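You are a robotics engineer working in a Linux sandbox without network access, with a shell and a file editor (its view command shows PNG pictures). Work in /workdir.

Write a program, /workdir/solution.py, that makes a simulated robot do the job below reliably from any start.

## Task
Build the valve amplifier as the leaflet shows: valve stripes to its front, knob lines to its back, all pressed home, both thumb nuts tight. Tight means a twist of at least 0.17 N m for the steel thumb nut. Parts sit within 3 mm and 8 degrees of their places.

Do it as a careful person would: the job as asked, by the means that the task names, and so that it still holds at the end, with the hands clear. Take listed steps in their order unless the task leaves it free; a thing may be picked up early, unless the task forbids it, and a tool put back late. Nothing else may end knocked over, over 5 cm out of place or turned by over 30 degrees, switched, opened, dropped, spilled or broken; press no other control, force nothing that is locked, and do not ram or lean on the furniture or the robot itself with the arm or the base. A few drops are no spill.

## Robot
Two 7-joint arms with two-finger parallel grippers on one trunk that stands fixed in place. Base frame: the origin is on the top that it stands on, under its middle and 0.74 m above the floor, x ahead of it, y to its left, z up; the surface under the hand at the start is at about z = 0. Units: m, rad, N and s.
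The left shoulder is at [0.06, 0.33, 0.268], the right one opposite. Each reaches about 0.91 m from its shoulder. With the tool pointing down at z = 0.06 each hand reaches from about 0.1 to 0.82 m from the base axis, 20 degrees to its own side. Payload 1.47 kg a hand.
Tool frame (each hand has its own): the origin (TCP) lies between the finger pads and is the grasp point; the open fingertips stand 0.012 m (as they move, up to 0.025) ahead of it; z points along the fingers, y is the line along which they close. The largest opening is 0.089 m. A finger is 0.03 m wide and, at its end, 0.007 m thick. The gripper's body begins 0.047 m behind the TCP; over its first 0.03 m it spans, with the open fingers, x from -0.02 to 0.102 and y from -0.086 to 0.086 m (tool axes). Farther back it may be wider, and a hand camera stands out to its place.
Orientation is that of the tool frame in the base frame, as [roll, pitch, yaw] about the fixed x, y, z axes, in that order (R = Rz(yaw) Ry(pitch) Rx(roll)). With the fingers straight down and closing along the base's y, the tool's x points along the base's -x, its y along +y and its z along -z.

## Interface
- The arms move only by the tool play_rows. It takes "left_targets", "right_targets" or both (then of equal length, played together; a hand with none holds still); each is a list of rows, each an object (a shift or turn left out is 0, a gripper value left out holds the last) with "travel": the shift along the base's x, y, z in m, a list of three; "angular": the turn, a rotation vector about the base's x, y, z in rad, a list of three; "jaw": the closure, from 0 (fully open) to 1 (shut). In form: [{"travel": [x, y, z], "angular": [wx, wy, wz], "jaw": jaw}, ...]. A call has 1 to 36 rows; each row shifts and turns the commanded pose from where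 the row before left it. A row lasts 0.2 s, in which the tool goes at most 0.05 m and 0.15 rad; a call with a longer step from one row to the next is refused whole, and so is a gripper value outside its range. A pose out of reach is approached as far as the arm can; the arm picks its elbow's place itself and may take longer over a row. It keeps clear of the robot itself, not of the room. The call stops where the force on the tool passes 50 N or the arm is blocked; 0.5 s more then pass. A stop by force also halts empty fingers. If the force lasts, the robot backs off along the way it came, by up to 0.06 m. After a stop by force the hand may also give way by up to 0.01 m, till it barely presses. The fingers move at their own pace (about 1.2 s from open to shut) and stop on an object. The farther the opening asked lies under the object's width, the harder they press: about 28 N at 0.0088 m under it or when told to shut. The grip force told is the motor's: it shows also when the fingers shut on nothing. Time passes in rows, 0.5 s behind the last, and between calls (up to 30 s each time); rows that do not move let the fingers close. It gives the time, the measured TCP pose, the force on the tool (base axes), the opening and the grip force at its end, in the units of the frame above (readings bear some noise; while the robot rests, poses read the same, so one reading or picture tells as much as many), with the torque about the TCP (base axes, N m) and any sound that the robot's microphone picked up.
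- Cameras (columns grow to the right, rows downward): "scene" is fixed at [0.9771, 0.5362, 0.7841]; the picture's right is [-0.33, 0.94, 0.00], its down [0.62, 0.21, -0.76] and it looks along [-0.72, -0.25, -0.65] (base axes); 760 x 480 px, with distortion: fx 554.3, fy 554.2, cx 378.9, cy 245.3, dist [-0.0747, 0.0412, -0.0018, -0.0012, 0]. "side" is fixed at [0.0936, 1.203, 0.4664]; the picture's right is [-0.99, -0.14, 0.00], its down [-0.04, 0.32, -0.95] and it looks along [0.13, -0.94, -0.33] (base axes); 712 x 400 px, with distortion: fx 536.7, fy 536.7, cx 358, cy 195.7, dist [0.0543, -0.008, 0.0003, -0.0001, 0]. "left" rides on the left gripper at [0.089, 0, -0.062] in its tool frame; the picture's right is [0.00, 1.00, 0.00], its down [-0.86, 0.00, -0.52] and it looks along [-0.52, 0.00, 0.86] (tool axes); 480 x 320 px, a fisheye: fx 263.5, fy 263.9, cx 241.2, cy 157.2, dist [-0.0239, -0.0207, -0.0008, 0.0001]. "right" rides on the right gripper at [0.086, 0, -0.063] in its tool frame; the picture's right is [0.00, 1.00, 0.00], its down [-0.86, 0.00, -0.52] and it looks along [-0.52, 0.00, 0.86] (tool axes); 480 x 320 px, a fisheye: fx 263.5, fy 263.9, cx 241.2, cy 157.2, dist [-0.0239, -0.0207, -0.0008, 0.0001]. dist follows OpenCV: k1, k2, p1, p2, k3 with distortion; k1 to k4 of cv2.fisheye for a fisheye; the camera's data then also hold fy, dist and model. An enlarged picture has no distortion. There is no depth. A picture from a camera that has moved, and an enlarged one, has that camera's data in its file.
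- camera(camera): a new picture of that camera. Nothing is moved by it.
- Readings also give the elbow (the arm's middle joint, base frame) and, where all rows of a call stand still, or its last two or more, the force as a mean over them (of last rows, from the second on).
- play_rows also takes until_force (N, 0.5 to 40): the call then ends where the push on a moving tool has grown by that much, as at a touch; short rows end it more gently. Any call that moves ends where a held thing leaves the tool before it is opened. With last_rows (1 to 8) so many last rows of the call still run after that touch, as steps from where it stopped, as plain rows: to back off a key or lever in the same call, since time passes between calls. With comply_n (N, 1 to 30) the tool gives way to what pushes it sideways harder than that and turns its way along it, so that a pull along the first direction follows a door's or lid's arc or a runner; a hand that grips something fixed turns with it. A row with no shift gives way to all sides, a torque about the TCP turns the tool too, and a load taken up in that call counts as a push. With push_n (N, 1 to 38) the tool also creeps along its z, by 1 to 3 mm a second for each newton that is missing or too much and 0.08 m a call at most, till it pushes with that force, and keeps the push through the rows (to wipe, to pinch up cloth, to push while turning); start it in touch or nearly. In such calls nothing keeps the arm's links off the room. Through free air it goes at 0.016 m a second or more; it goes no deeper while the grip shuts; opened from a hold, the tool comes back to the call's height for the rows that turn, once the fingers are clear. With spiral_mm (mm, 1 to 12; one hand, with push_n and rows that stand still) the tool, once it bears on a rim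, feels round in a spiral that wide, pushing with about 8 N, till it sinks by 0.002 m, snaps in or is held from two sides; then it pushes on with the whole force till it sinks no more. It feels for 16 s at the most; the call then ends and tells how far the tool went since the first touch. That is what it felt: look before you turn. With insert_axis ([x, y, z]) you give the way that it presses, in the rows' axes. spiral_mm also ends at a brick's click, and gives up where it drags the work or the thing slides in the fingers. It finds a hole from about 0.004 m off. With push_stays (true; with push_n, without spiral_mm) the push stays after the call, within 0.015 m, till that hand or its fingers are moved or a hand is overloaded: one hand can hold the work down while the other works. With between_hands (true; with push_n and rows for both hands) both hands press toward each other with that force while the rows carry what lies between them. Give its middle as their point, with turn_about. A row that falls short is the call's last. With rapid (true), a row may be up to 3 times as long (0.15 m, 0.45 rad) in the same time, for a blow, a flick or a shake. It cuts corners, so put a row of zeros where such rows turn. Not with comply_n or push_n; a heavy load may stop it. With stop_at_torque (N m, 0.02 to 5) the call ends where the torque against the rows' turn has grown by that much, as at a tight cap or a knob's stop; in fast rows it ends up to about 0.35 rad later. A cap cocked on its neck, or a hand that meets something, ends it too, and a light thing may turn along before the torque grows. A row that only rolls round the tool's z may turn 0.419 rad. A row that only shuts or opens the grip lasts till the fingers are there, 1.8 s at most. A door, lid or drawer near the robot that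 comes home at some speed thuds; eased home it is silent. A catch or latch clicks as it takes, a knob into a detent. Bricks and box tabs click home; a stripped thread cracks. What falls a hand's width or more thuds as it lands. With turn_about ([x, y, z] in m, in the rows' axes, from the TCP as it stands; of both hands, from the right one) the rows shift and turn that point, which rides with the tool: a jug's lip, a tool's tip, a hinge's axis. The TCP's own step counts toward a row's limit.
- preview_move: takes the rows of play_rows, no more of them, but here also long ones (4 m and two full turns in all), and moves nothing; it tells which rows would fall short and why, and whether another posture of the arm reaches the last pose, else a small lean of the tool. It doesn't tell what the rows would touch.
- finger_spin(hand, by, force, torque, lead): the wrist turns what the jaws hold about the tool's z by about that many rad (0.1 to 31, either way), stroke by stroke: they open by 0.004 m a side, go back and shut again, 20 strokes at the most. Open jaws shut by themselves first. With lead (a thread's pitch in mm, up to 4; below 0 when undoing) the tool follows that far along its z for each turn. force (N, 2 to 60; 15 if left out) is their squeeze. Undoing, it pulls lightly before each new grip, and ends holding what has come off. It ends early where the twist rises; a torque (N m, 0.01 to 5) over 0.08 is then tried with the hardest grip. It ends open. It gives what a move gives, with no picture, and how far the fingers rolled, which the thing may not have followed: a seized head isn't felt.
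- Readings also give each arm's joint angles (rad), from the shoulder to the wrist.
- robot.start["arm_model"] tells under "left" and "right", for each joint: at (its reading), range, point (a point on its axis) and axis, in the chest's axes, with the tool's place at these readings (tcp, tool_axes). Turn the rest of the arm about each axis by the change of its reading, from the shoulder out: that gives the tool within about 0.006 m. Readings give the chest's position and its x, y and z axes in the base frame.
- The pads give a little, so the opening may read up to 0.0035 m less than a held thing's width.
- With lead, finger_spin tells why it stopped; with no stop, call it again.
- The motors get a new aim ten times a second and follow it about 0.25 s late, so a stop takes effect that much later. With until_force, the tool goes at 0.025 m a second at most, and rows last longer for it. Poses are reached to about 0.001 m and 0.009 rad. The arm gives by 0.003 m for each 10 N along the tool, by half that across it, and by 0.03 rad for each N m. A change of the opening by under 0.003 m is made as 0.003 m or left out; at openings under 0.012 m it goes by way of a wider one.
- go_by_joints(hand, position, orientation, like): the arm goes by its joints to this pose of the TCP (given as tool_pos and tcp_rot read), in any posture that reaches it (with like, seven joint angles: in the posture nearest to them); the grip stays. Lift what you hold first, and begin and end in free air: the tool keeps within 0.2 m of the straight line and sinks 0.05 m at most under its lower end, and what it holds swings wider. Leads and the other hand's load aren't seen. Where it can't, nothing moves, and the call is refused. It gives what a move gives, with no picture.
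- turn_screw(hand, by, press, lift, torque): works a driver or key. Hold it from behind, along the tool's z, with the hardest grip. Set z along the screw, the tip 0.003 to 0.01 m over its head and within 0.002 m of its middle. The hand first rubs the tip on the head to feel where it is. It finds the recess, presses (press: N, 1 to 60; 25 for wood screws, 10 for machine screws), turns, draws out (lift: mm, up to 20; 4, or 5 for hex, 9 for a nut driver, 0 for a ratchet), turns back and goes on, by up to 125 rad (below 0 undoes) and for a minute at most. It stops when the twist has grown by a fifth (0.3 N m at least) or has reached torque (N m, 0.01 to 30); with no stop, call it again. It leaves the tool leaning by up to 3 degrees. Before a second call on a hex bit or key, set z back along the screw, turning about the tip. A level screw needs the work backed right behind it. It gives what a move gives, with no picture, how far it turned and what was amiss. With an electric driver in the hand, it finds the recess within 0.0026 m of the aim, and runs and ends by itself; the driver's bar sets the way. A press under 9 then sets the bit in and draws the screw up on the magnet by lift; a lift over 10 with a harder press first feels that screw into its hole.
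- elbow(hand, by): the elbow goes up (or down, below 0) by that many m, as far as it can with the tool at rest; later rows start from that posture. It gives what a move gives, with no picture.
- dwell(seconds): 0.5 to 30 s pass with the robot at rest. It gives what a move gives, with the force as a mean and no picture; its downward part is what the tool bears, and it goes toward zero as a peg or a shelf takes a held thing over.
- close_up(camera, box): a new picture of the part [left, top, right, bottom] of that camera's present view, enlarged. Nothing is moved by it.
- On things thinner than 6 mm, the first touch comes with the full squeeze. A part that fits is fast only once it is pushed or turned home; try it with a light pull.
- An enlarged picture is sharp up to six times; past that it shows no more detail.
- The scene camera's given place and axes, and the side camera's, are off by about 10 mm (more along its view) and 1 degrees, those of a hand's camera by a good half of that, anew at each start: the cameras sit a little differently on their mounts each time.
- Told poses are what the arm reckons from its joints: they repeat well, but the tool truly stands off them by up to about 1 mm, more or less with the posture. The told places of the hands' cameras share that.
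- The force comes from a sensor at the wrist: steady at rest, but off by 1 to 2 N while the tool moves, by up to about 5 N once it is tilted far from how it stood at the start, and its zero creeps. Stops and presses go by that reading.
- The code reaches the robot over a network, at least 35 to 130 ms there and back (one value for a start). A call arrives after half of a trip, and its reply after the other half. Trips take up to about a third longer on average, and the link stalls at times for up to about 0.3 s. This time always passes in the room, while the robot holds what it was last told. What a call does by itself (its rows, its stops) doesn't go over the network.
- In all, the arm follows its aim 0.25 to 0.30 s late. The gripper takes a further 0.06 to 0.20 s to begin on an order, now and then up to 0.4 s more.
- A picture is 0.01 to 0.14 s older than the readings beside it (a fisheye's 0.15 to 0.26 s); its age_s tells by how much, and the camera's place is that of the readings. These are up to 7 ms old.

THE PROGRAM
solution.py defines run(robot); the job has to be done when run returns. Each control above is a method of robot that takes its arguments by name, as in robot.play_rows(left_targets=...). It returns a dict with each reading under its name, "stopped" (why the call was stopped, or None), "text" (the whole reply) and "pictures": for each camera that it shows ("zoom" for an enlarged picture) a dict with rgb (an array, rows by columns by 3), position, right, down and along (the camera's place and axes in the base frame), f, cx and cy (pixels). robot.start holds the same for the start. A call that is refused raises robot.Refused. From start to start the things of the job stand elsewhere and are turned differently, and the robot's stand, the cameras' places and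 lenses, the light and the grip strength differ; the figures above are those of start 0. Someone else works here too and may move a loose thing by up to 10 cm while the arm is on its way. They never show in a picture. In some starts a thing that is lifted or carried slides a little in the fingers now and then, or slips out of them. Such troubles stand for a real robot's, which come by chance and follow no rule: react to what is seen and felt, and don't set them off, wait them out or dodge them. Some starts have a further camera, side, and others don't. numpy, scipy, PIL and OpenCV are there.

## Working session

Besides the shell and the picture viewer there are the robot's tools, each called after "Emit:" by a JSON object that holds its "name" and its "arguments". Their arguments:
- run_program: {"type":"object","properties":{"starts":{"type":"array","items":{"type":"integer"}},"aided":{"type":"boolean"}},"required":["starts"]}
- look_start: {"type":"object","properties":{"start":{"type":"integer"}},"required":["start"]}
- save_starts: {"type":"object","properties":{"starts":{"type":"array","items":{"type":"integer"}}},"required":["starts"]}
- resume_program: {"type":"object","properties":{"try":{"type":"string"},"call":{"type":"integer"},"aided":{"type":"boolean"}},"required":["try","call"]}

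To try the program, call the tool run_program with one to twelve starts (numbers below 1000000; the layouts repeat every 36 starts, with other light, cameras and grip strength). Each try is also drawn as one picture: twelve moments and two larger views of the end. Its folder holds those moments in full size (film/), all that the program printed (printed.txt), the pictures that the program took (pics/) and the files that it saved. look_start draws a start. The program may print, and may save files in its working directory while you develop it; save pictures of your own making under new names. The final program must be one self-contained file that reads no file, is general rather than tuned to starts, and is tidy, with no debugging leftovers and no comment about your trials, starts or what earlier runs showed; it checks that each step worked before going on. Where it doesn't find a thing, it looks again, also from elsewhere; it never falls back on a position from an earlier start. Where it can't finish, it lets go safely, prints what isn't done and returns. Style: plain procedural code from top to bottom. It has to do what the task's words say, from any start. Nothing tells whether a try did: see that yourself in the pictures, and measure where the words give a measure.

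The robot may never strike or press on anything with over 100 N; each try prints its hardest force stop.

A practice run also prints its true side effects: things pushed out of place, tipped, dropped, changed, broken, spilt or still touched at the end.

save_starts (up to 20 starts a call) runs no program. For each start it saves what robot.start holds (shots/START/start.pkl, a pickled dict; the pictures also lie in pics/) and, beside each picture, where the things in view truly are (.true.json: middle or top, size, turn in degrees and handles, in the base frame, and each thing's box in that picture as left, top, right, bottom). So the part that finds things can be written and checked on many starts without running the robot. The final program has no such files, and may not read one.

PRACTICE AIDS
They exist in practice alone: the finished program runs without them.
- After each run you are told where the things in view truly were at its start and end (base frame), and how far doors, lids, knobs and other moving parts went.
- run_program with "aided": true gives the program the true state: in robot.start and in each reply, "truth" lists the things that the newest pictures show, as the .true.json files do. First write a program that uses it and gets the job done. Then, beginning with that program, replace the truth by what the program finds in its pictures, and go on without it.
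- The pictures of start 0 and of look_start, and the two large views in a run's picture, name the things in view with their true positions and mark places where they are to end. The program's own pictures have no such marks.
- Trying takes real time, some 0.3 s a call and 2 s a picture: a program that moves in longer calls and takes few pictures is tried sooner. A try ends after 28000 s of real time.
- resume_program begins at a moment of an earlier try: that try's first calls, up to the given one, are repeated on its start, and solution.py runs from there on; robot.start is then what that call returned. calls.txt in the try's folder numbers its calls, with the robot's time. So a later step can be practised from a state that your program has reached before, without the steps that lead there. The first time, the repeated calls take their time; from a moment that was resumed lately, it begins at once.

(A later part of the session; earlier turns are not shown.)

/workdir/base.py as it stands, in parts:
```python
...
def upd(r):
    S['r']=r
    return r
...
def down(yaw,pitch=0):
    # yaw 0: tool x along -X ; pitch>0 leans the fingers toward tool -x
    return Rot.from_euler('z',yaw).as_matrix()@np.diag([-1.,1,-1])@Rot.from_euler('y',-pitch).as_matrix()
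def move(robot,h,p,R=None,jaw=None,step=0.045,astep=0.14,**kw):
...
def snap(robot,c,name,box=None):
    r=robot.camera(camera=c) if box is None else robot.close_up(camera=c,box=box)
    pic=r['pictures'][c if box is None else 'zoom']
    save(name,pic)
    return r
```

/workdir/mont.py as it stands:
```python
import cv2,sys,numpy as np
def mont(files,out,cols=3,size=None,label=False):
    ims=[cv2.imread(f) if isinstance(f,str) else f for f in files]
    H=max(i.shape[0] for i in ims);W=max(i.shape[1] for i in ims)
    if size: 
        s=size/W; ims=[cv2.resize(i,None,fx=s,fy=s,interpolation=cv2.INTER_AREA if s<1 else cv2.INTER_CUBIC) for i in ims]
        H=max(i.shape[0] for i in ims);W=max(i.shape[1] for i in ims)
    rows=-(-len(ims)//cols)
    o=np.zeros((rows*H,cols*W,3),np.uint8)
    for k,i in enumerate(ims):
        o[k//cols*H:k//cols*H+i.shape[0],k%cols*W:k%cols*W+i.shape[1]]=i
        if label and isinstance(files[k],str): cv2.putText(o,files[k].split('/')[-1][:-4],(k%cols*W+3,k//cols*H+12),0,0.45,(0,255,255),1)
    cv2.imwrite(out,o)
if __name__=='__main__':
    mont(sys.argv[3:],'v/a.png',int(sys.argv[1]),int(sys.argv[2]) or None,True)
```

View /workdir/v/a.png

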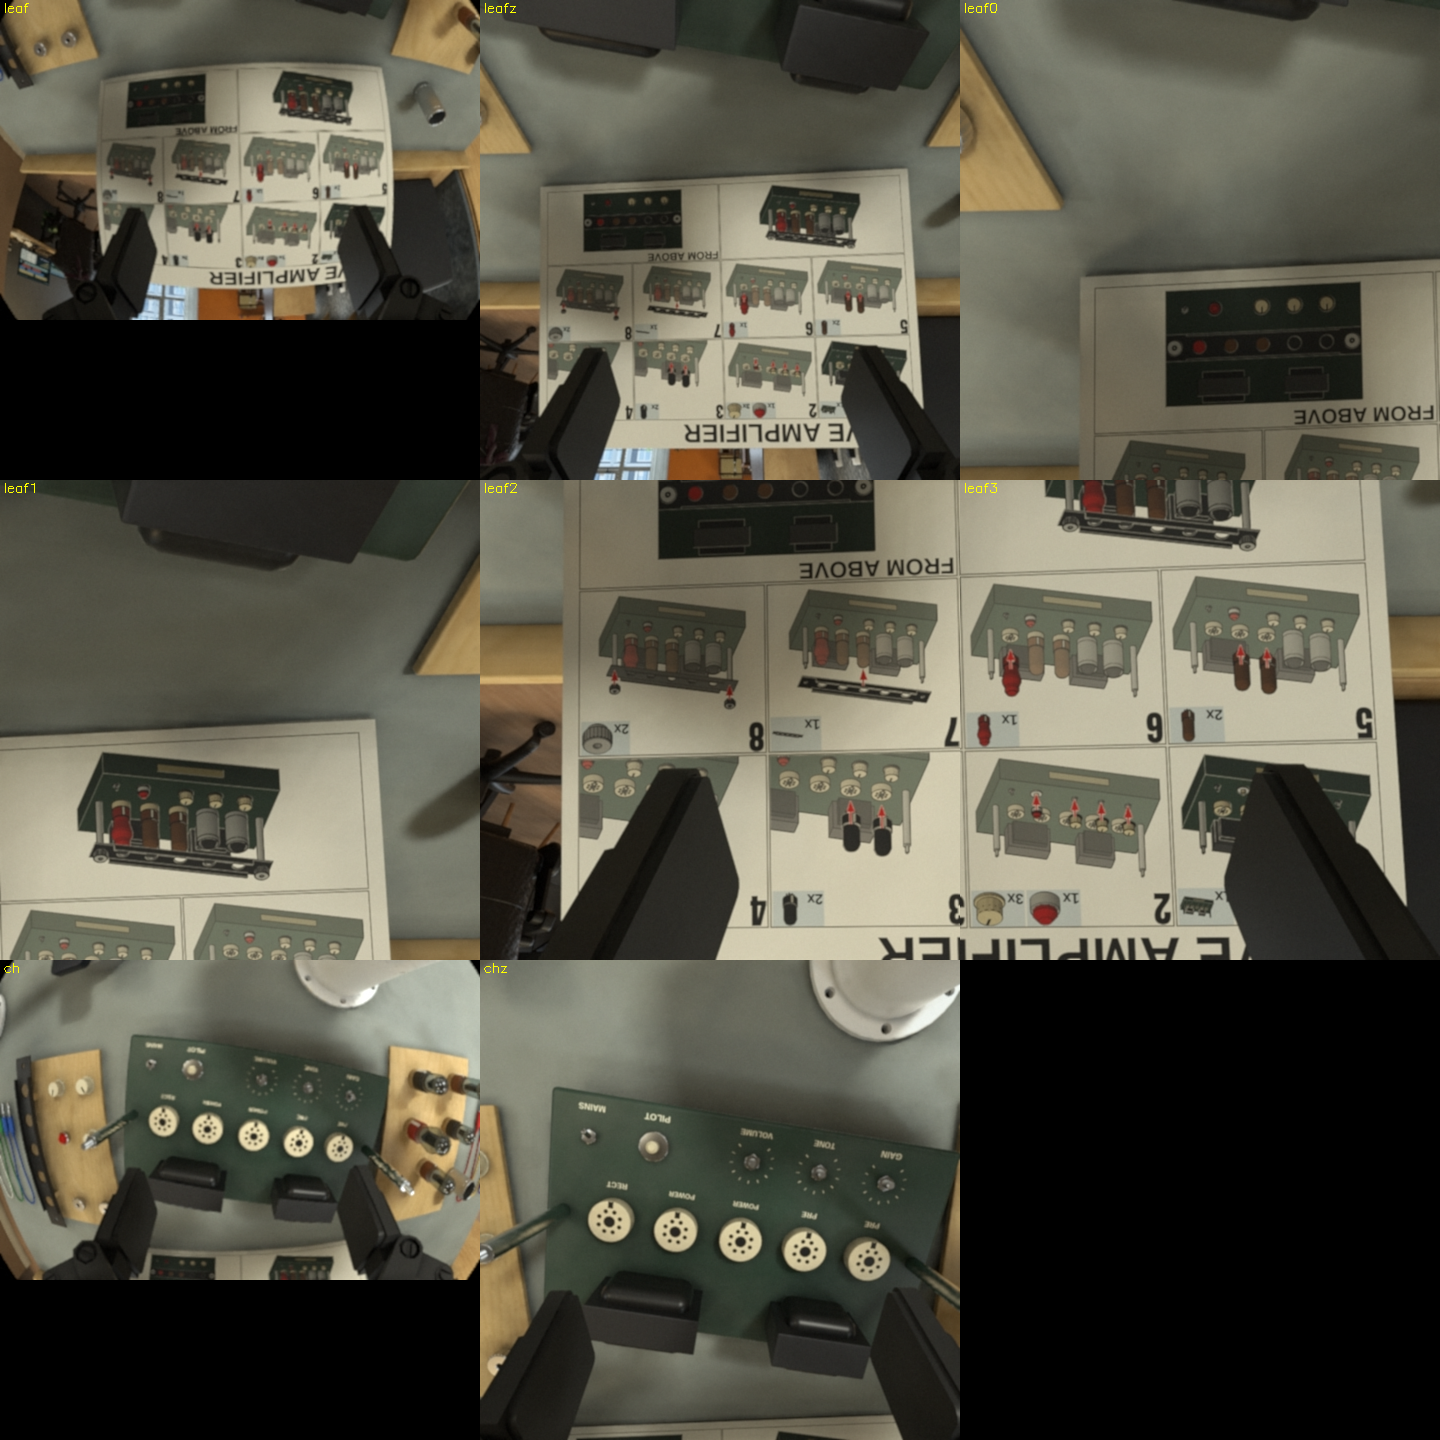

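```bash
cd /workdir; cat >> base.py <<'E'
def proj(pic,P):
    d=np.atleast_2d(P)-pic['position']
    x,y,z=d@pic['right'],d@pic['down'],d@pic['along']
    a,b=x/z,y/z
    r=np.hypot(a,b)+1e-12
    m=pic.get('model')
    if m=='fisheye':
        k=pic['dist'];t=np.arctan2(np.hypot(x,y),z)
        s=t*(1+k[0]*t**2+k[1]*t**4+k[2]*t**6+k[3]*t**8)/(np.hypot(x,y)+1e-12);a,b=x*s,y*s
    elif m=='radial':
        k=pic['dist'];s=1+k[0]*r**2+k[1]*r**4+k[4]*r**6
        a,b=a*s+2*k[2]*a*b+k[3]*(r*r+2*a*a),b*s+k[2]*(r*r+2*b*b)+2*k[3]*a*b
    return np.c_[pic['f']*a+pic['cx'],pic.get('fy',pic['f'])*b+pic['cy']]
def zoomat(robot,c,name,P,half,pic=None):
    if pic is None: pic=robot.camera(camera=c)['pictures'][c]
    u,v=proj(pic,P)[0]
    snap(robot,c,name,[int(u-half),int(v-half),int(u+half),int(v+half)])
    return pic
E
cat base.py > solution.py; cat >> solution.py <<'E'
def run(robot):
    upd(robot.start)
    r=move(robot,'right',[0.30,-0.1,0.2],down(0,-0.2))
    r=move(robot,'left',[0.42,0.2,0.30],down(0,0.15))
    r=snap(robot,'left','leaf')
    pic=r['pictures']['left']
    k=0
    for (x,z) in [(0.665,0.215),(0.61,0.135),(0.55,0.05)]:
        for y in [0.35,0.25,0.145,0.04]:
            zoomat(robot,'left',f'l{k:02d}',[x,y,z],27,pic);k+=1
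    r=move(robot,'left',[0.25,0.2,0.2],down(0,-0.3))
    pic=None
    for k,P in enumerate([[0.275,0.21,0.06],[0.22,0.32,0.06],[0.235,0.2,0.06],[0.235,0.13,0.06],[0.28,0.07,0.16],[0.29,0.11,0.06]]):
        pic=zoomat(robot,'left',f'c{k}',P,40,pic)
    pic=None
    for k,P in enumerate([[0.22,-0.06,0.02],[0.3,-0.06,0.02],[0.42,-0.06,0.02],[0.2,-0.165,0.03],[0.32,-0.165,0.03],[0.44,-0.165,0.03]]):
        pic=zoomat(robot,'right',f'k{k}',P,45,pic)
    r=move(robot,'left',[0.25,0.2,0.28],down(0,0))
    r=move(robot,'left',[0.27,0.5,0.28],down(0,0))
    r=move(robot,'left',[0.26,0.5,0.2],down(0,0))
    pic=None
    for k,P in enumerate([[0.215,0.455,0.047],[0.29,0.545,0.047],[0.215,0.545,0.05],[0.36,0.5,0.05],[0.29,0.455,0.058],[0.392,0.591,0.042]]):
        pic=zoomat(robot,'left',f'v{k}',P,40,pic)
    pic=None
    for k,P in enumerate([[0.215,0.455,0.047],[0.29,0.545,0.047],[0.215,0.545,0.05],[0.36,0.5,0.05],[0.29,0.455,0.058],[0.392,0.591,0.042]]):
        pic=zoomat(robot,'side',f'w{k}',P,45,pic)
E
```

```text
(no output)
```

Emit:
{"name": "run_program", "arguments": {"starts": [1]}}

```text
start 1: the program crashed; ended at 8 s after 28 calls; force stops 0; side effects: none; picture: runs/004_start1/film.png
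truly, at the start (base frame, m): amplifier chassis middle [0.279, 0.208, 0.085], turned -100.0 degrees; valve shield middle [0.392, 0.591, 0.042], turned -49.0 degrees; valve shield middle [0.533, 0.504, 0.033], turned 15.0 degrees; valve guard middle [0.32, -0.165, 0.031], turned 0.0 degrees; short valve middle [0.215, 0.455, 0.047], turned -65.0 degrees; short valve middle [0.29, 0.545, 0.047], turned -120.0 degrees; tall valve middle [0.215, 0.545, 0.055], turned -80.0 degrees; tall valve middle [0.36, 0.5, 0.055], turned -105.0 degrees; fat valve middle [0.29, 0.455, 0.058], turned -55.0 degrees; cream knob middle [0.22, -0.03, 0.018], turned -60.0 degrees; cream knob middle [0.22, -0.09, 0.018], turned -110.0 degrees; cream knob middle [0.3, -0.03, 0.018], turned -130.0 degrees; red lamp cap middle [0.3, -0.09, 0.018], turned -90.0 degrees; steel thumb nut middle [0.42, -0.03, 0.018], turned -90.0 degrees; steel thumb nut middle [0.42, -0.09, 0.018], turned -90.0 degrees; amplifier leaflet middle [0.602, 0.193, 0.133], turned -88.0 degrees
truly, at the end (base frame, m): amplifier chassis middle [0.279, 0.208, 0.085], turned -100.0 degrees; valve shield middle [0.392, 0.591, 0.042], turned -49.0 degrees; valve shield middle [0.533, 0.504, 0.033], turned 15.0 degrees; valve guard middle [0.32, -0.165, 0.031], turned 0.0 degrees; short valve middle [0.215, 0.455, 0.047], turned -65.0 degrees; short valve middle [0.29, 0.545, 0.047], turned -120.0 degrees; tall valve middle [0.215, 0.545, 0.055], turned -80.0 degrees; tall valve middle [0.36, 0.5, 0.055], turned -105.0 degrees; fat valve middle [0.29, 0.455, 0.058], turned -55.0 degrees; cream knob middle [0.22, -0.03, 0.018], turned -60.0 degrees; cream knob middle [0.22, -0.09, 0.018], turned -110.0 degrees; cream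 knob middle [0.3, -0.03, 0.018], turned -130.0 degrees; red lamp cap middle [0.3, -0.09, 0.018], turned -90.0 degrees; steel thumb nut middle [0.42, -0.03, 0.018], turned -90.0 degrees; steel thumb nut middle [0.42, -0.09, 0.018], turned -90.0 degrees; knob board middle [0.32, -0.105, 0.013], turned -90.0 degrees
Traceback (most recent call last):
  File "solution.py", line 67, in run
    pic=zoomat(robot,'right',f'k{k}',P,45,pic)
  File "solution.py", line 49, in zoomat
    snap(robot,c,name,[int(u-half),int(v-half),int(u+half),int(v+half)])
    ~~~~^^^^^^^^^^^^^^^^^^^^^^^^^^^^^^^^^^^^^^^^^^^^^^^^^^^^^^^^^^^^^^^^
  File "solution.py", line 29, in snap
    r=robot.camera(camera=c) if box is None else robot.close_up(camera=c,box=box)
                                                 ~~~~~~~~~~~~~~^^^^^^^^^^^^^^^^^^
Refused: -4 is not a number from 0 to 320
```

```bash
cd /workdir; python3 - <<'E'
import cv2,glob
from mont import mont
mont([cv2.imread(f)[::-1,::-1] for f in sorted(glob.glob('runs/004_start1/l[01]*.png'))],'v/a.png',4)
E
sed -i 's/snap(robot,c,name,\[int(u-half),int(v-half),int(u+half),int(v+half)\])/H,W=pic["rgb"].shape[:2];u=np.clip(u,half,W-half);v=np.clip(v,half,H-half);snap(robot,c,name,[int(u-half),int(v-half),int(u+half),int(v+half)])/' base.py solution.py
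```

```text
(no output)
```

View /workdir/v/a.png

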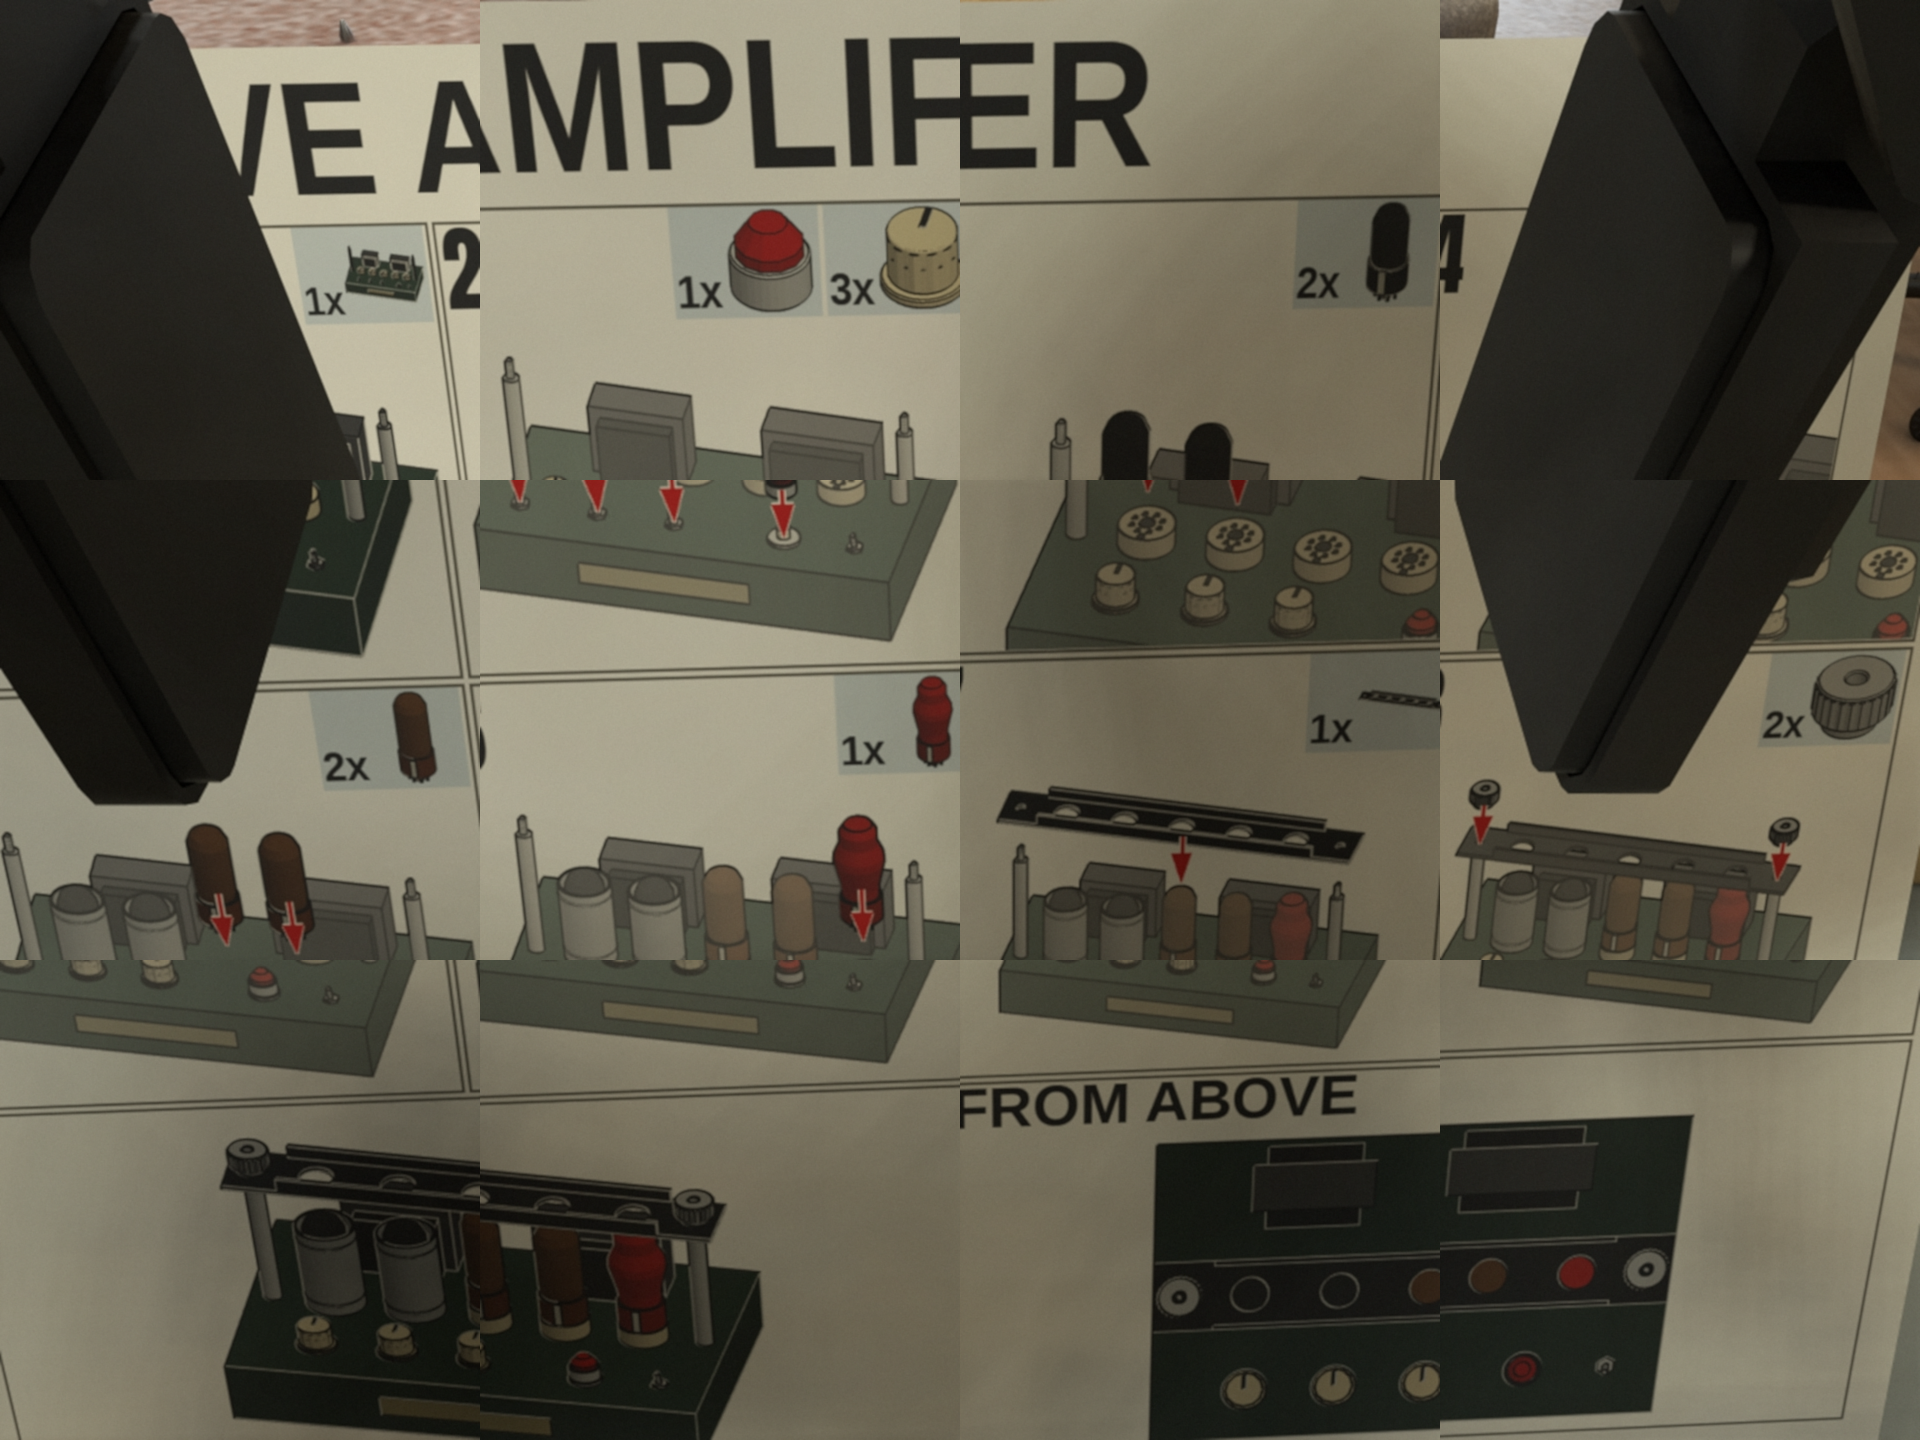

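Emit:
{"name": "run_program", "arguments": {"starts": [1], "aided": true}}

```text
start 1: the program ran to its end; ended at 15 s after 47 calls; force stops 0; side effects: none; picture: runs/005_start1/film.png
truly, at the start (base frame, m): amplifier chassis middle [0.279, 0.208, 0.085], turned -100.0 degrees; valve shield middle [0.392, 0.591, 0.042], turned -49.0 degrees; valve shield middle [0.533, 0.504, 0.033], turned 15.0 degrees; valve guard middle [0.32, -0.165, 0.031], turned 0.0 degrees; short valve middle [0.215, 0.455, 0.047], turned -65.0 degrees; short valve middle [0.29, 0.545, 0.047], turned -120.0 degrees; tall valve middle [0.215, 0.545, 0.055], turned -80.0 degrees; tall valve middle [0.36, 0.5, 0.055], turned -105.0 degrees; fat valve middle [0.29, 0.455, 0.058], turned -55.0 degrees; cream knob middle [0.22, -0.03, 0.018], turned -60.0 degrees; cream knob middle [0.22, -0.09, 0.018], turned -110.0 degrees; cream knob middle [0.3, -0.03, 0.018], turned -130.0 degrees; red lamp cap middle [0.3, -0.09, 0.018], turned -90.0 degrees; steel thumb nut middle [0.42, -0.03, 0.018], turned -90.0 degrees; steel thumb nut middle [0.42, -0.09, 0.018], turned -90.0 degrees; amplifier leaflet middle [0.602, 0.193, 0.133], turned -88.0 degrees
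truly, at the end (base frame, m): amplifier chassis middle [0.279, 0.208, 0.085], turned -100.0 degrees; valve shield middle [0.392, 0.591, 0.042], turned -49.0 degrees; valve shield middle [0.533, 0.504, 0.033], turned 15.0 degrees; valve guard middle [0.32, -0.165, 0.031], turned 0.0 degrees; short valve middle [0.215, 0.455, 0.047], turned -65.0 degrees; short valve middle [0.29, 0.545, 0.047], turned -120.0 degrees; tall valve middle [0.215, 0.545, 0.055], turned -80.0 degrees; tall valve middle [0.36, 0.5, 0.055], turned -105.0 degrees; fat valve middle [0.29, 0.455, 0.058], turned -55.0 degrees; cream knob middle [0.22, -0.03, 0.018], turned -60.0 degrees; cream knob middle [0.22, -0.09, 0.018], turned -110.0 degrees; cream knob middle [0.3, -0.03, 0.018], turned -130.0 degrees; red lamp cap middle [0.3, -0.09, 0.018], turned -90.0 degrees; steel thumb nut middle [0.42, -0.03, 0.018], turned -90.0 degrees; steel thumb nut middle [0.42, -0.09, 0.018], turned -90.0 degrees; knob board middle [0.32, -0.105, 0.013], turned -90.0 degrees
```

```bash
cd /workdir; python3 mont.py 4 0 runs/005_start1/c?.png runs/005_start1/k?.png; cp v/a.png v/b.png;  python3 mont.py 4 400 runs/005_start1/v?.png runs/005_start1/w?.png
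```

```text
(no output)
```

View /workdir/v/b.png

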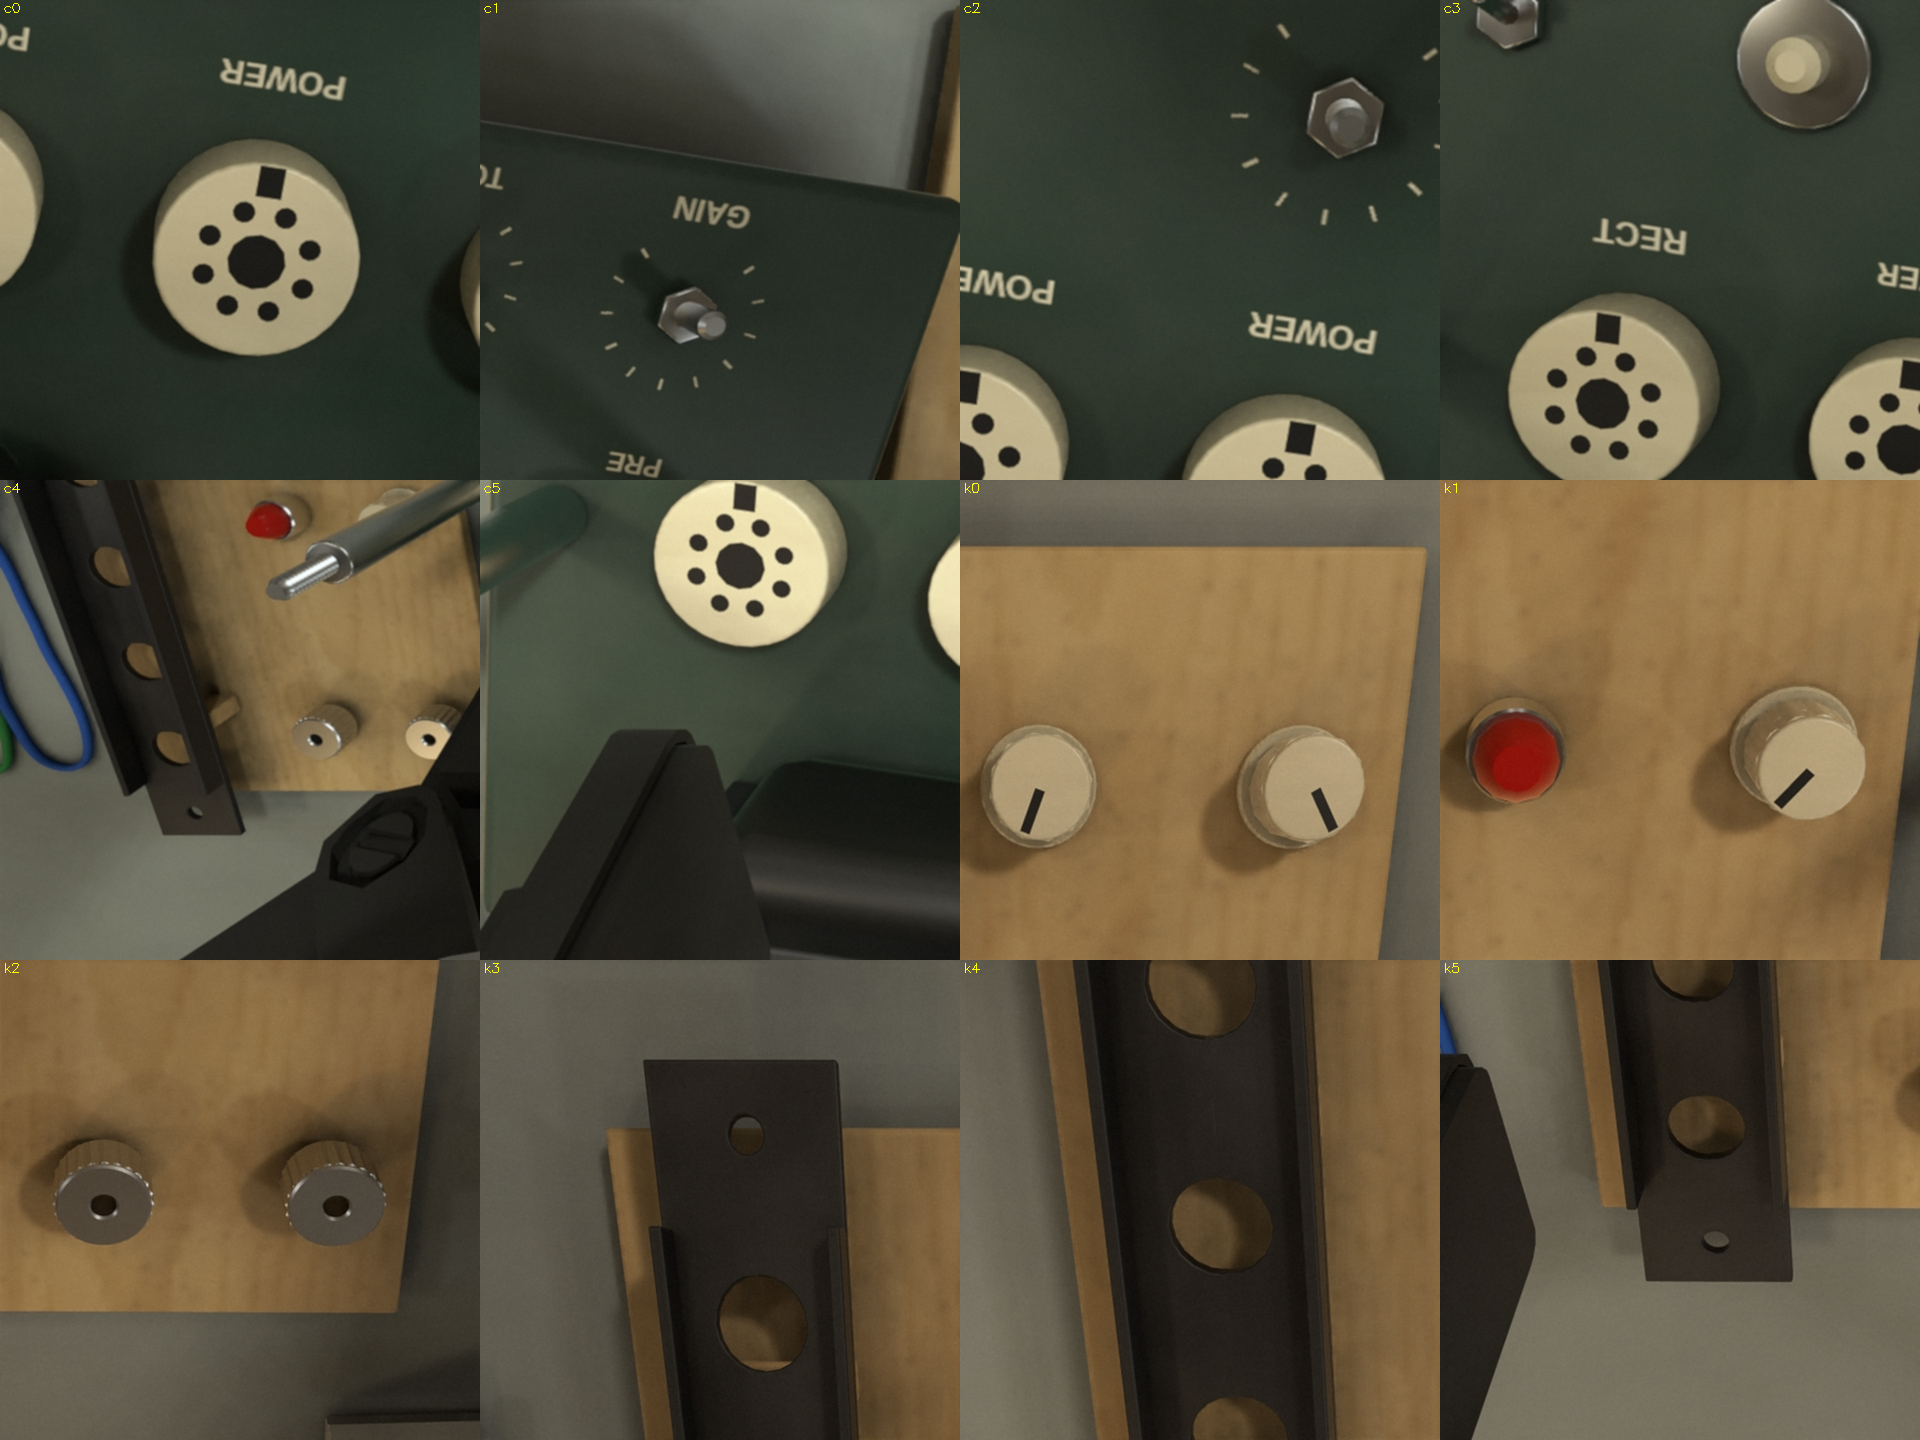

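View /workdir/v/a.png

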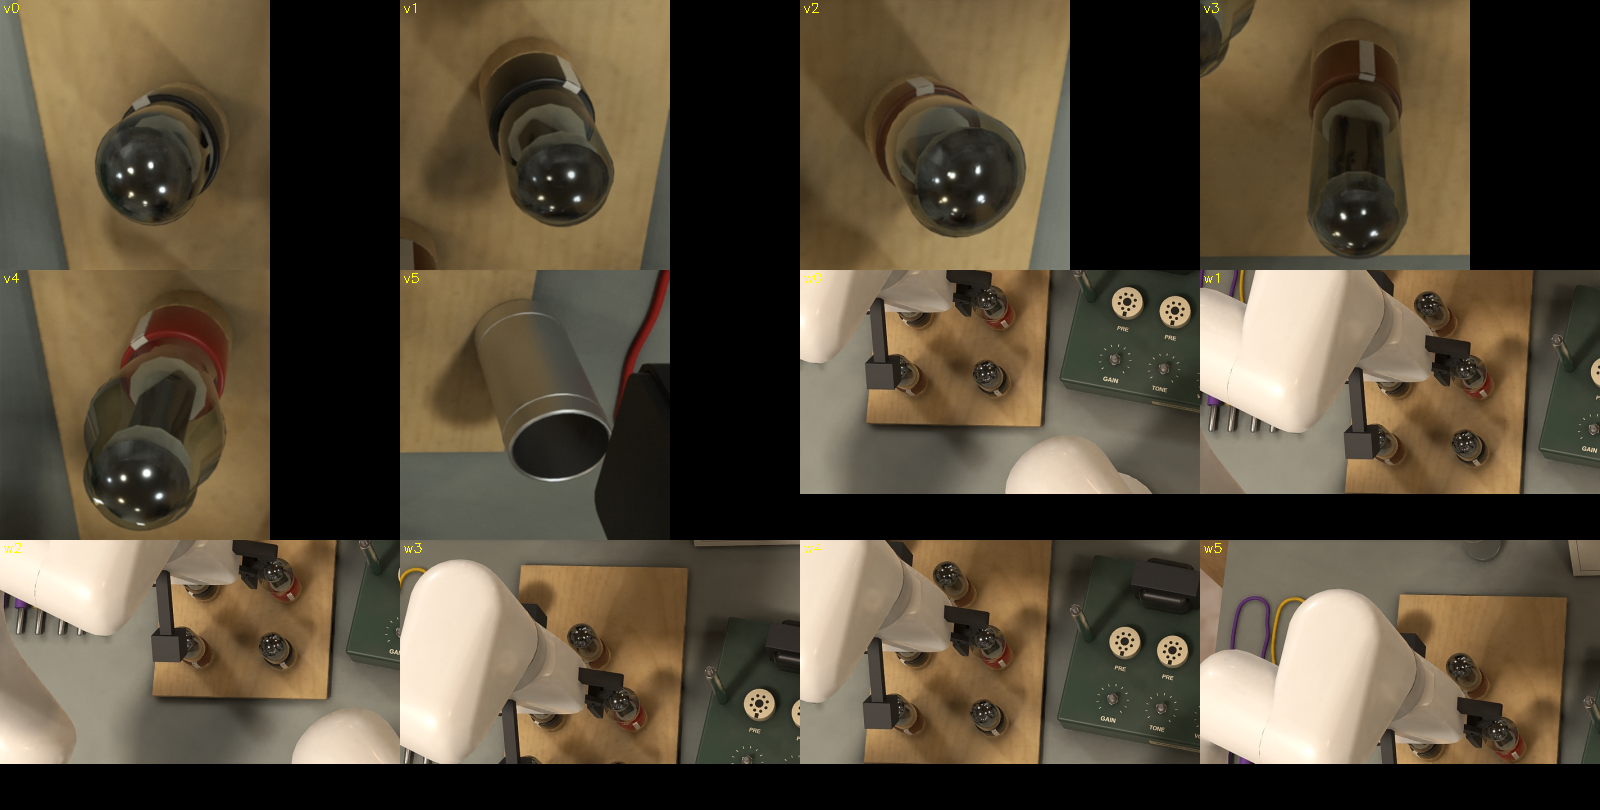

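```bash
cd /workdir; cat > base.py <<'E'
import numpy as np, cv2, pickle
from scipy.spatial.transform import Rotation as Rot
S={}
def upd(r):
    S['r']=r
    return r
def pose(h):
    r=S['r']
    return np.array(r[h+'_tool_pos']), Rot.from_euler('xyz',r[h+'_tcp_rot']).as_matrix()
def init(robot):
    upd(robot.start); S['model']=robot.start['arm_model']; S['chest']=np.array(robot.start['chest position'])
    S['mount']={};S['lens']={}
    for h in ('left','right'):
        pic=robot.start['pictures'][h]; p,R=pose(h)
        S['mount'][h]=(R.T@(pic['position']-p),R.T@np.c_[pic['right'],pic['down'],pic['along']])
        S['lens'][h]=pic
def down(psi,lean=0):
    # psi: heading of the camera side; lean>0 raises the camera
    return Rot.from_euler('z',psi).as_matrix()@np.diag([1.,-1,-1])@Rot.from_euler('y',lean).as_matrix()
def fk(h,q):
    m=S['model'][h]; R=np.eye(3); t=S['chest'].copy(); ax=[];pt=[]
    for a,p,d in zip(np.array(m['axis']),np.array(m['point']),np.array(q)-m['at']):
        ax.append(R@a); pt.append(R@p+t)
        Rj=Rot.from_rotvec(a/np.linalg.norm(a)*d).as_matrix()
        t=t+R@(p-Rj@p); R=R@Rj
    P=R@m['tcp']+t; ax=np.array(ax); pt=np.array(pt)
    return P,R@np.array(m['tool_axes']).T,np.vstack([np.cross(ax,P-pt).T,ax.T]),pt
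def wrap(a): return (a+np.pi)%(2*np.pi)-np.pi
def ik(h,p,R):
    s=1 if h=='right' else -1
    az=np.arctan2(p[1]+s*.33,p[0]-.06); psi=np.arctan2(R[1,1],R[0,1])+np.pi/2
    q=np.array([s*az,0,0,1.5,0,1.5,s*wrap(az-psi)]); 
    for i in range(60):
        P,Rq,J,_=fk(h,q)
        e=np.r_[p-P,Rot.from_matrix(R@Rq.T).as_rotvec()]
        J=J.copy(); J[:,2]=0
        dq=J.T@np.linalg.solve(J@J.T+1e-4*np.eye(6),e)
        q+=dq*min(1,.4/abs(dq).max())
        if np.linalg.norm(e)<1e-4: break
    return q,np.linalg.norm(e)
def goj(robot,h,p,R):
    q,e=ik(h,np.array(p),R)
    r=upd(robot.go_by_joints(hand=h,position=list(map(float,p)),orientation=Rot.from_matrix(R).as_euler('xyz').tolist(),like=q.tolist()))
    print('goj',q.round(2),e,r[h+'_joint angles'],r['stopped'],r['time_s'])
def move(robot,h,p,R=None,jaw=None,step=0.045,astep=0.14,**kw):
    p0,R0=pose(h)
    if R is None: R=R0
    d=np.array(p)-p0; w=Rot.from_matrix(R@R0.T).as_rotvec()
    n=max(1,int(np.ceil(max(np.linalg.norm(d)/step,np.linalg.norm(w)/astep))))
    row={'travel':(d/n).tolist(),'angular':(w/n).tolist()}
    if jaw is not None: row['jaw']=jaw
    while n>0:
        k=min(n,36); n-=k
        r=upd(robot.play_rows(**{h+'_targets':[row]*k},**kw))
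        if r['stopped']: print('stopped',r['stopped']); break
    return r
def save(name,pic):
    cv2.imwrite(name+'.png',pic['rgb'][:,:,::-1])
    pickle.dump(pic,open(name+'.pkl','wb'))
def snap(robot,c,name,box=None):
    r=robot.camera(camera=c) if box is None else robot.close_up(camera=c,box=box)
    pic=r['pictures'][c if box is None else 'zoom']
    pic['hand']=c; pic['state']={k:v for k,v in S['r'].items() if k not in('pictures','text')}
    save(name,pic)
    return pic
def proj(pic,P):
    d=np.atleast_2d(P)-pic['position']
    x,y,z=d@pic['right'],d@pic['down'],d@pic['along']
    a,b=x/z,y/z
    r=np.hypot(a,b)+1e-12
    m=pic.get('model')
    if m=='fisheye':
        k=pic['dist'];t=np.arctan2(np.hypot(x,y),z)
        s=t*(1+k[0]*t**2+k[1]*t**4+k[2]*t**6+k[3]*t**8)/(np.hypot(x,y)+1e-12);a,b=x*s,y*s
    elif m=='radial':
        k=pic['dist'];s=1+k[0]*r**2+k[1]*r**4+k[4]*r**6
        a,b=a*s+2*k[2]*a*b+k[3]*(r*r+2*a*a),b*s+k[2]*(r*r+2*b*b)+2*k[3]*a*b
    return np.c_[pic['f']*a+pic['cx'],pic.get('fy',pic['f'])*b+pic['cy']]
def campic(h):
    p,R=pose(h); t,M=S['mount'][h]; M=R@M
    return dict(S['lens'][h],position=p+R@t,right=M[:,0],down=M[:,1],along=M[:,2])
def zoom(robot,h,name,P,rad):
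    pic=campic(h); u,v=proj(pic,P)[0]; half=min(159,max(30,pic['f']*rad/np.linalg.norm(P-pic['position'])))
    H,W=pic['rgb'].shape[:2];u=np.clip(u,half,W-half);v=np.clip(v,half,H-half)
    return snap(robot,h,name,[int(u-half),int(v-half),int(u+half),int(v+half)])
def lookat(h,P,psi,elev,dist):
    # tool pose whose camera looks at P from heading psi, elev above the horizon
    R=down(psi,elev-np.radians(59)); t,M=S['mount'][h]
    return np.array(P)-R@M[:,2]*dist-R@t,R
E
cat base.py > solution.py; cat >> solution.py <<'E'
def run(robot):
    init(robot); D=np.radians
    C=np.array([0.279,0.208,0.058])
    goj(robot,'right',[0.40,-0.2,0.33],down(D(0)))
    goj(robot,'left',[0.30,0.25,0.30],down(D(0)))
    k=0
    for psi,el,d in [(0,80,.27),(0,60,.29),(50,70,.27),(100,75,.27),(130,60,.3),(40,85,.26),(-40,70,.27),(-90,75,.27),(-130,60,.3),(-170,75,.26),(-170,50,.34)]:
        p,R=lookat('left',C,D(psi),D(el),d)
        r=move(robot,'left',p,R)
        print(psi,p.round(3),r['left_tool_pos'],r['left_joint angles'],ik('left',p,R)[0].round(2),r['time_s'])
        zoom(robot,'left',f'L{k:02d}',C,.13);k+=1
    snap(robot,'left','Lfull')
    goj(robot,'left',[0.35,0.25,0.33],down(D(0)))
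    goj(robot,'right',[0.35,0.0,0.33],down(D(-90),D(-59)))
    for k,(psi,jaw) in enumerate([(90,0),(90,.45),(90,.68),(90,1),(0,1)]):
        move(robot,'left',[0.35,0.25,0.33],down(D(psi)),jaw)
        r=upd(robot.play_rows(left_targets=[{'jaw':jaw}]))
        print(r['left_gripper_width'])
        zoom(robot,'right',f'G{k}',np.array([0.35,0.25,0.37]),.12)
E
```

```text
(no output)
```

Emit:
{"name": "run_program", "arguments": {"starts": [1], "aided": true}}

```text
start 1: the program ran to its end; ended at 53 s after 42 calls; force stops 0; side effects: none; picture: runs/006_start1/film.png
truly, at the start (base frame, m): amplifier chassis middle [0.279, 0.208, 0.085], turned -100.0 degrees; valve shield middle [0.392, 0.591, 0.042], turned -49.0 degrees; valve shield middle [0.533, 0.504, 0.033], turned 15.0 degrees; valve guard middle [0.32, -0.165, 0.031], turned 0.0 degrees; short valve middle [0.215, 0.455, 0.047], turned -65.0 degrees; short valve middle [0.29, 0.545, 0.047], turned -120.0 degrees; tall valve middle [0.215, 0.545, 0.055], turned -80.0 degrees; tall valve middle [0.36, 0.5, 0.055], turned -105.0 degrees; fat valve middle [0.29, 0.455, 0.058], turned -55.0 degrees; cream knob middle [0.22, -0.03, 0.018], turned -60.0 degrees; cream knob middle [0.22, -0.09, 0.018], turned -110.0 degrees; cream knob middle [0.3, -0.03, 0.018], turned -130.0 degrees; red lamp cap middle [0.3, -0.09, 0.018], turned -90.0 degrees; steel thumb nut middle [0.42, -0.03, 0.018], turned -90.0 degrees; steel thumb nut middle [0.42, -0.09, 0.018], turned -90.0 degrees; amplifier leaflet middle [0.602, 0.193, 0.133], turned -88.0 degrees
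truly, at the end (base frame, m): amplifier chassis middle [0.279, 0.208, 0.085], turned -100.0 degrees; valve shield middle [0.392, 0.591, 0.042], turned -49.0 degrees; valve shield middle [0.533, 0.504, 0.033], turned 15.0 degrees; valve guard middle [0.32, -0.165, 0.031], turned 0.0 degrees; short valve middle [0.215, 0.455, 0.047], turned -65.0 degrees; short valve middle [0.29, 0.545, 0.047], turned -120.0 degrees; tall valve middle [0.215, 0.545, 0.055], turned -80.0 degrees; tall valve middle [0.36, 0.5, 0.055], turned -105.0 degrees; fat valve middle [0.29, 0.455, 0.058], turned -55.0 degrees; cream knob middle [0.22, -0.03, 0.018], turned -60.0 degrees; cream knob middle [0.22, -0.09, 0.018], turned -110.0 degrees; cream knob middle [0.3, -0.03, 0.018], turned -130.0 degrees; red lamp cap middle [0.3, -0.09, 0.018], turned -90.0 degrees; steel thumb nut middle [0.42, -0.03, 0.018], turned -90.0 degrees; steel thumb nut middle [0.42, -0.09, 0.018], turned -90.0 degrees; knob board middle [0.32, -0.105, 0.013], turned -90.0 degrees
goj [ 0.37 -0.39  0.    2.13  0.    1.4   0.37] 1.80116357242712e-05 [0.342, -0.389, 0.021, 2.133, 0.005, 1.4, 0.36] None 3.9
goj [ 0.32 -0.79  0.    2.49  0.    1.45  0.32] 8.145361161948564e-05 [0.319, -0.792, 0.003, 2.484, 0.0, 1.45, 0.325] None 8.1
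0 [0.269 0.208 0.235] [0.2686, 0.2083, 0.2351] [0.421, -1.232, 0.262, 2.929, 0.066, 1.119, 0.531] [ 0.74 -1.19  0.    2.92 -0.27  1.15  0.82] 9.4
0 [0.34  0.208 0.245] [0.3404, 0.2075, 0.2445] [0.307, -0.606, 0.087, 2.538, 0.054, 1.187, 0.356] [ 0.42 -0.6   0.    2.53 -0.01  1.19  0.42] 10.8
50 [0.292 0.224 0.234] [0.2923, 0.2232, 0.233] [0.131, -0.881, 0.38, 2.702, 0.108, 1.232, 1.227] [ 0.59 -0.82  0.    2.7  -0.2   1.25  1.53] 12.9
100 [0.278 0.213 0.235] [0.2781, 0.2132, 0.2351] [-0.148, -0.82, 0.651, 2.555, 0.216, 1.428, 2.002] [ 0.67 -0.62  0.    2.55 -0.19  1.42  2.46] 15.1
130 [0.237 0.259 0.253] [0.2358, 0.2585, 0.2528] [-0.216, -1.175, 0.382, 2.714, 0.34, 1.581, 2.211] [ 0.39 -1.06  0.    2.73 -0.01  1.49  2.66] 16.9
40 [0.259 0.191 0.223] [0.2597, 0.192, 0.223] [0.3, -1.037, 0.611, 2.794, 0.072, 1.201, 1.339] [ 1.03 -0.84  0.    2.77 -0.46  1.32  1.87] 20.1
-40 [0.295 0.195 0.234] [0.2945, 0.1938, 0.2339] [0.688, -0.927, -0.166, 2.782, -0.113, 1.087, -0.08] [ 0.49 -0.91  0.    2.78  0.04  1.08 -0.22] 23.0
-90 [0.279 0.203 0.235] [0.2787, 0.2027, 0.2348] [0.923, -1.058, -0.497, 2.773, -0.225, 1.197, -0.883] [ 0.3  -0.91  0.    2.77  0.28  1.22 -1.36] 25.4
-130 [0.236 0.158 0.253] [0.236, 0.1582, 0.2541] [1.25, -0.899, -0.361, 2.625, -0.271, 1.386, -1.204] [ 0.76 -0.83  0.    2.64  0.02  1.33 -1.52] 27.4
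-170 [0.276 0.208 0.225] [0.2764, 0.208, 0.2246] [1.431, -0.92, -0.836, 2.525, -0.384, 1.503, -2.018] [ 0.38 -0.58  0.    2.55  0.15  1.41 -2.63] 29.5
-170 [0.156 0.187 0.269] [0.1565, 0.1855, 0.2698] [1.405, -1.204, -0.112, 2.73, -0.262, 1.609, -1.618] [ 1.2  -1.2   0.    2.74 -0.15  1.57 -1.77] 31.9
goj [ 0.27 -0.61  0.    2.29  0.    1.46  0.27] 6.355841294411078e-07 [0.262, -0.606, 0.007, 2.292, 0.003, 1.456, 0.267] None 35.9
goj [ 0.53 -0.49  0.    2.52  1.22  0.91  1.38] 3.2099596949663095e-06 [0.538, -0.492, -0.007, 2.52, 1.215, 0.904, 1.393] None 38.1
0.0889
0.0488
0.0289
0.0
0.0
```

```bash
cd /workdir; python3 mont.py 3 0 runs/006_start1/G?.png; cp v/a.png v/b.png;  python3 mont.py 4 330 runs/006_start1/L*.png
```

```text
(no output)
```

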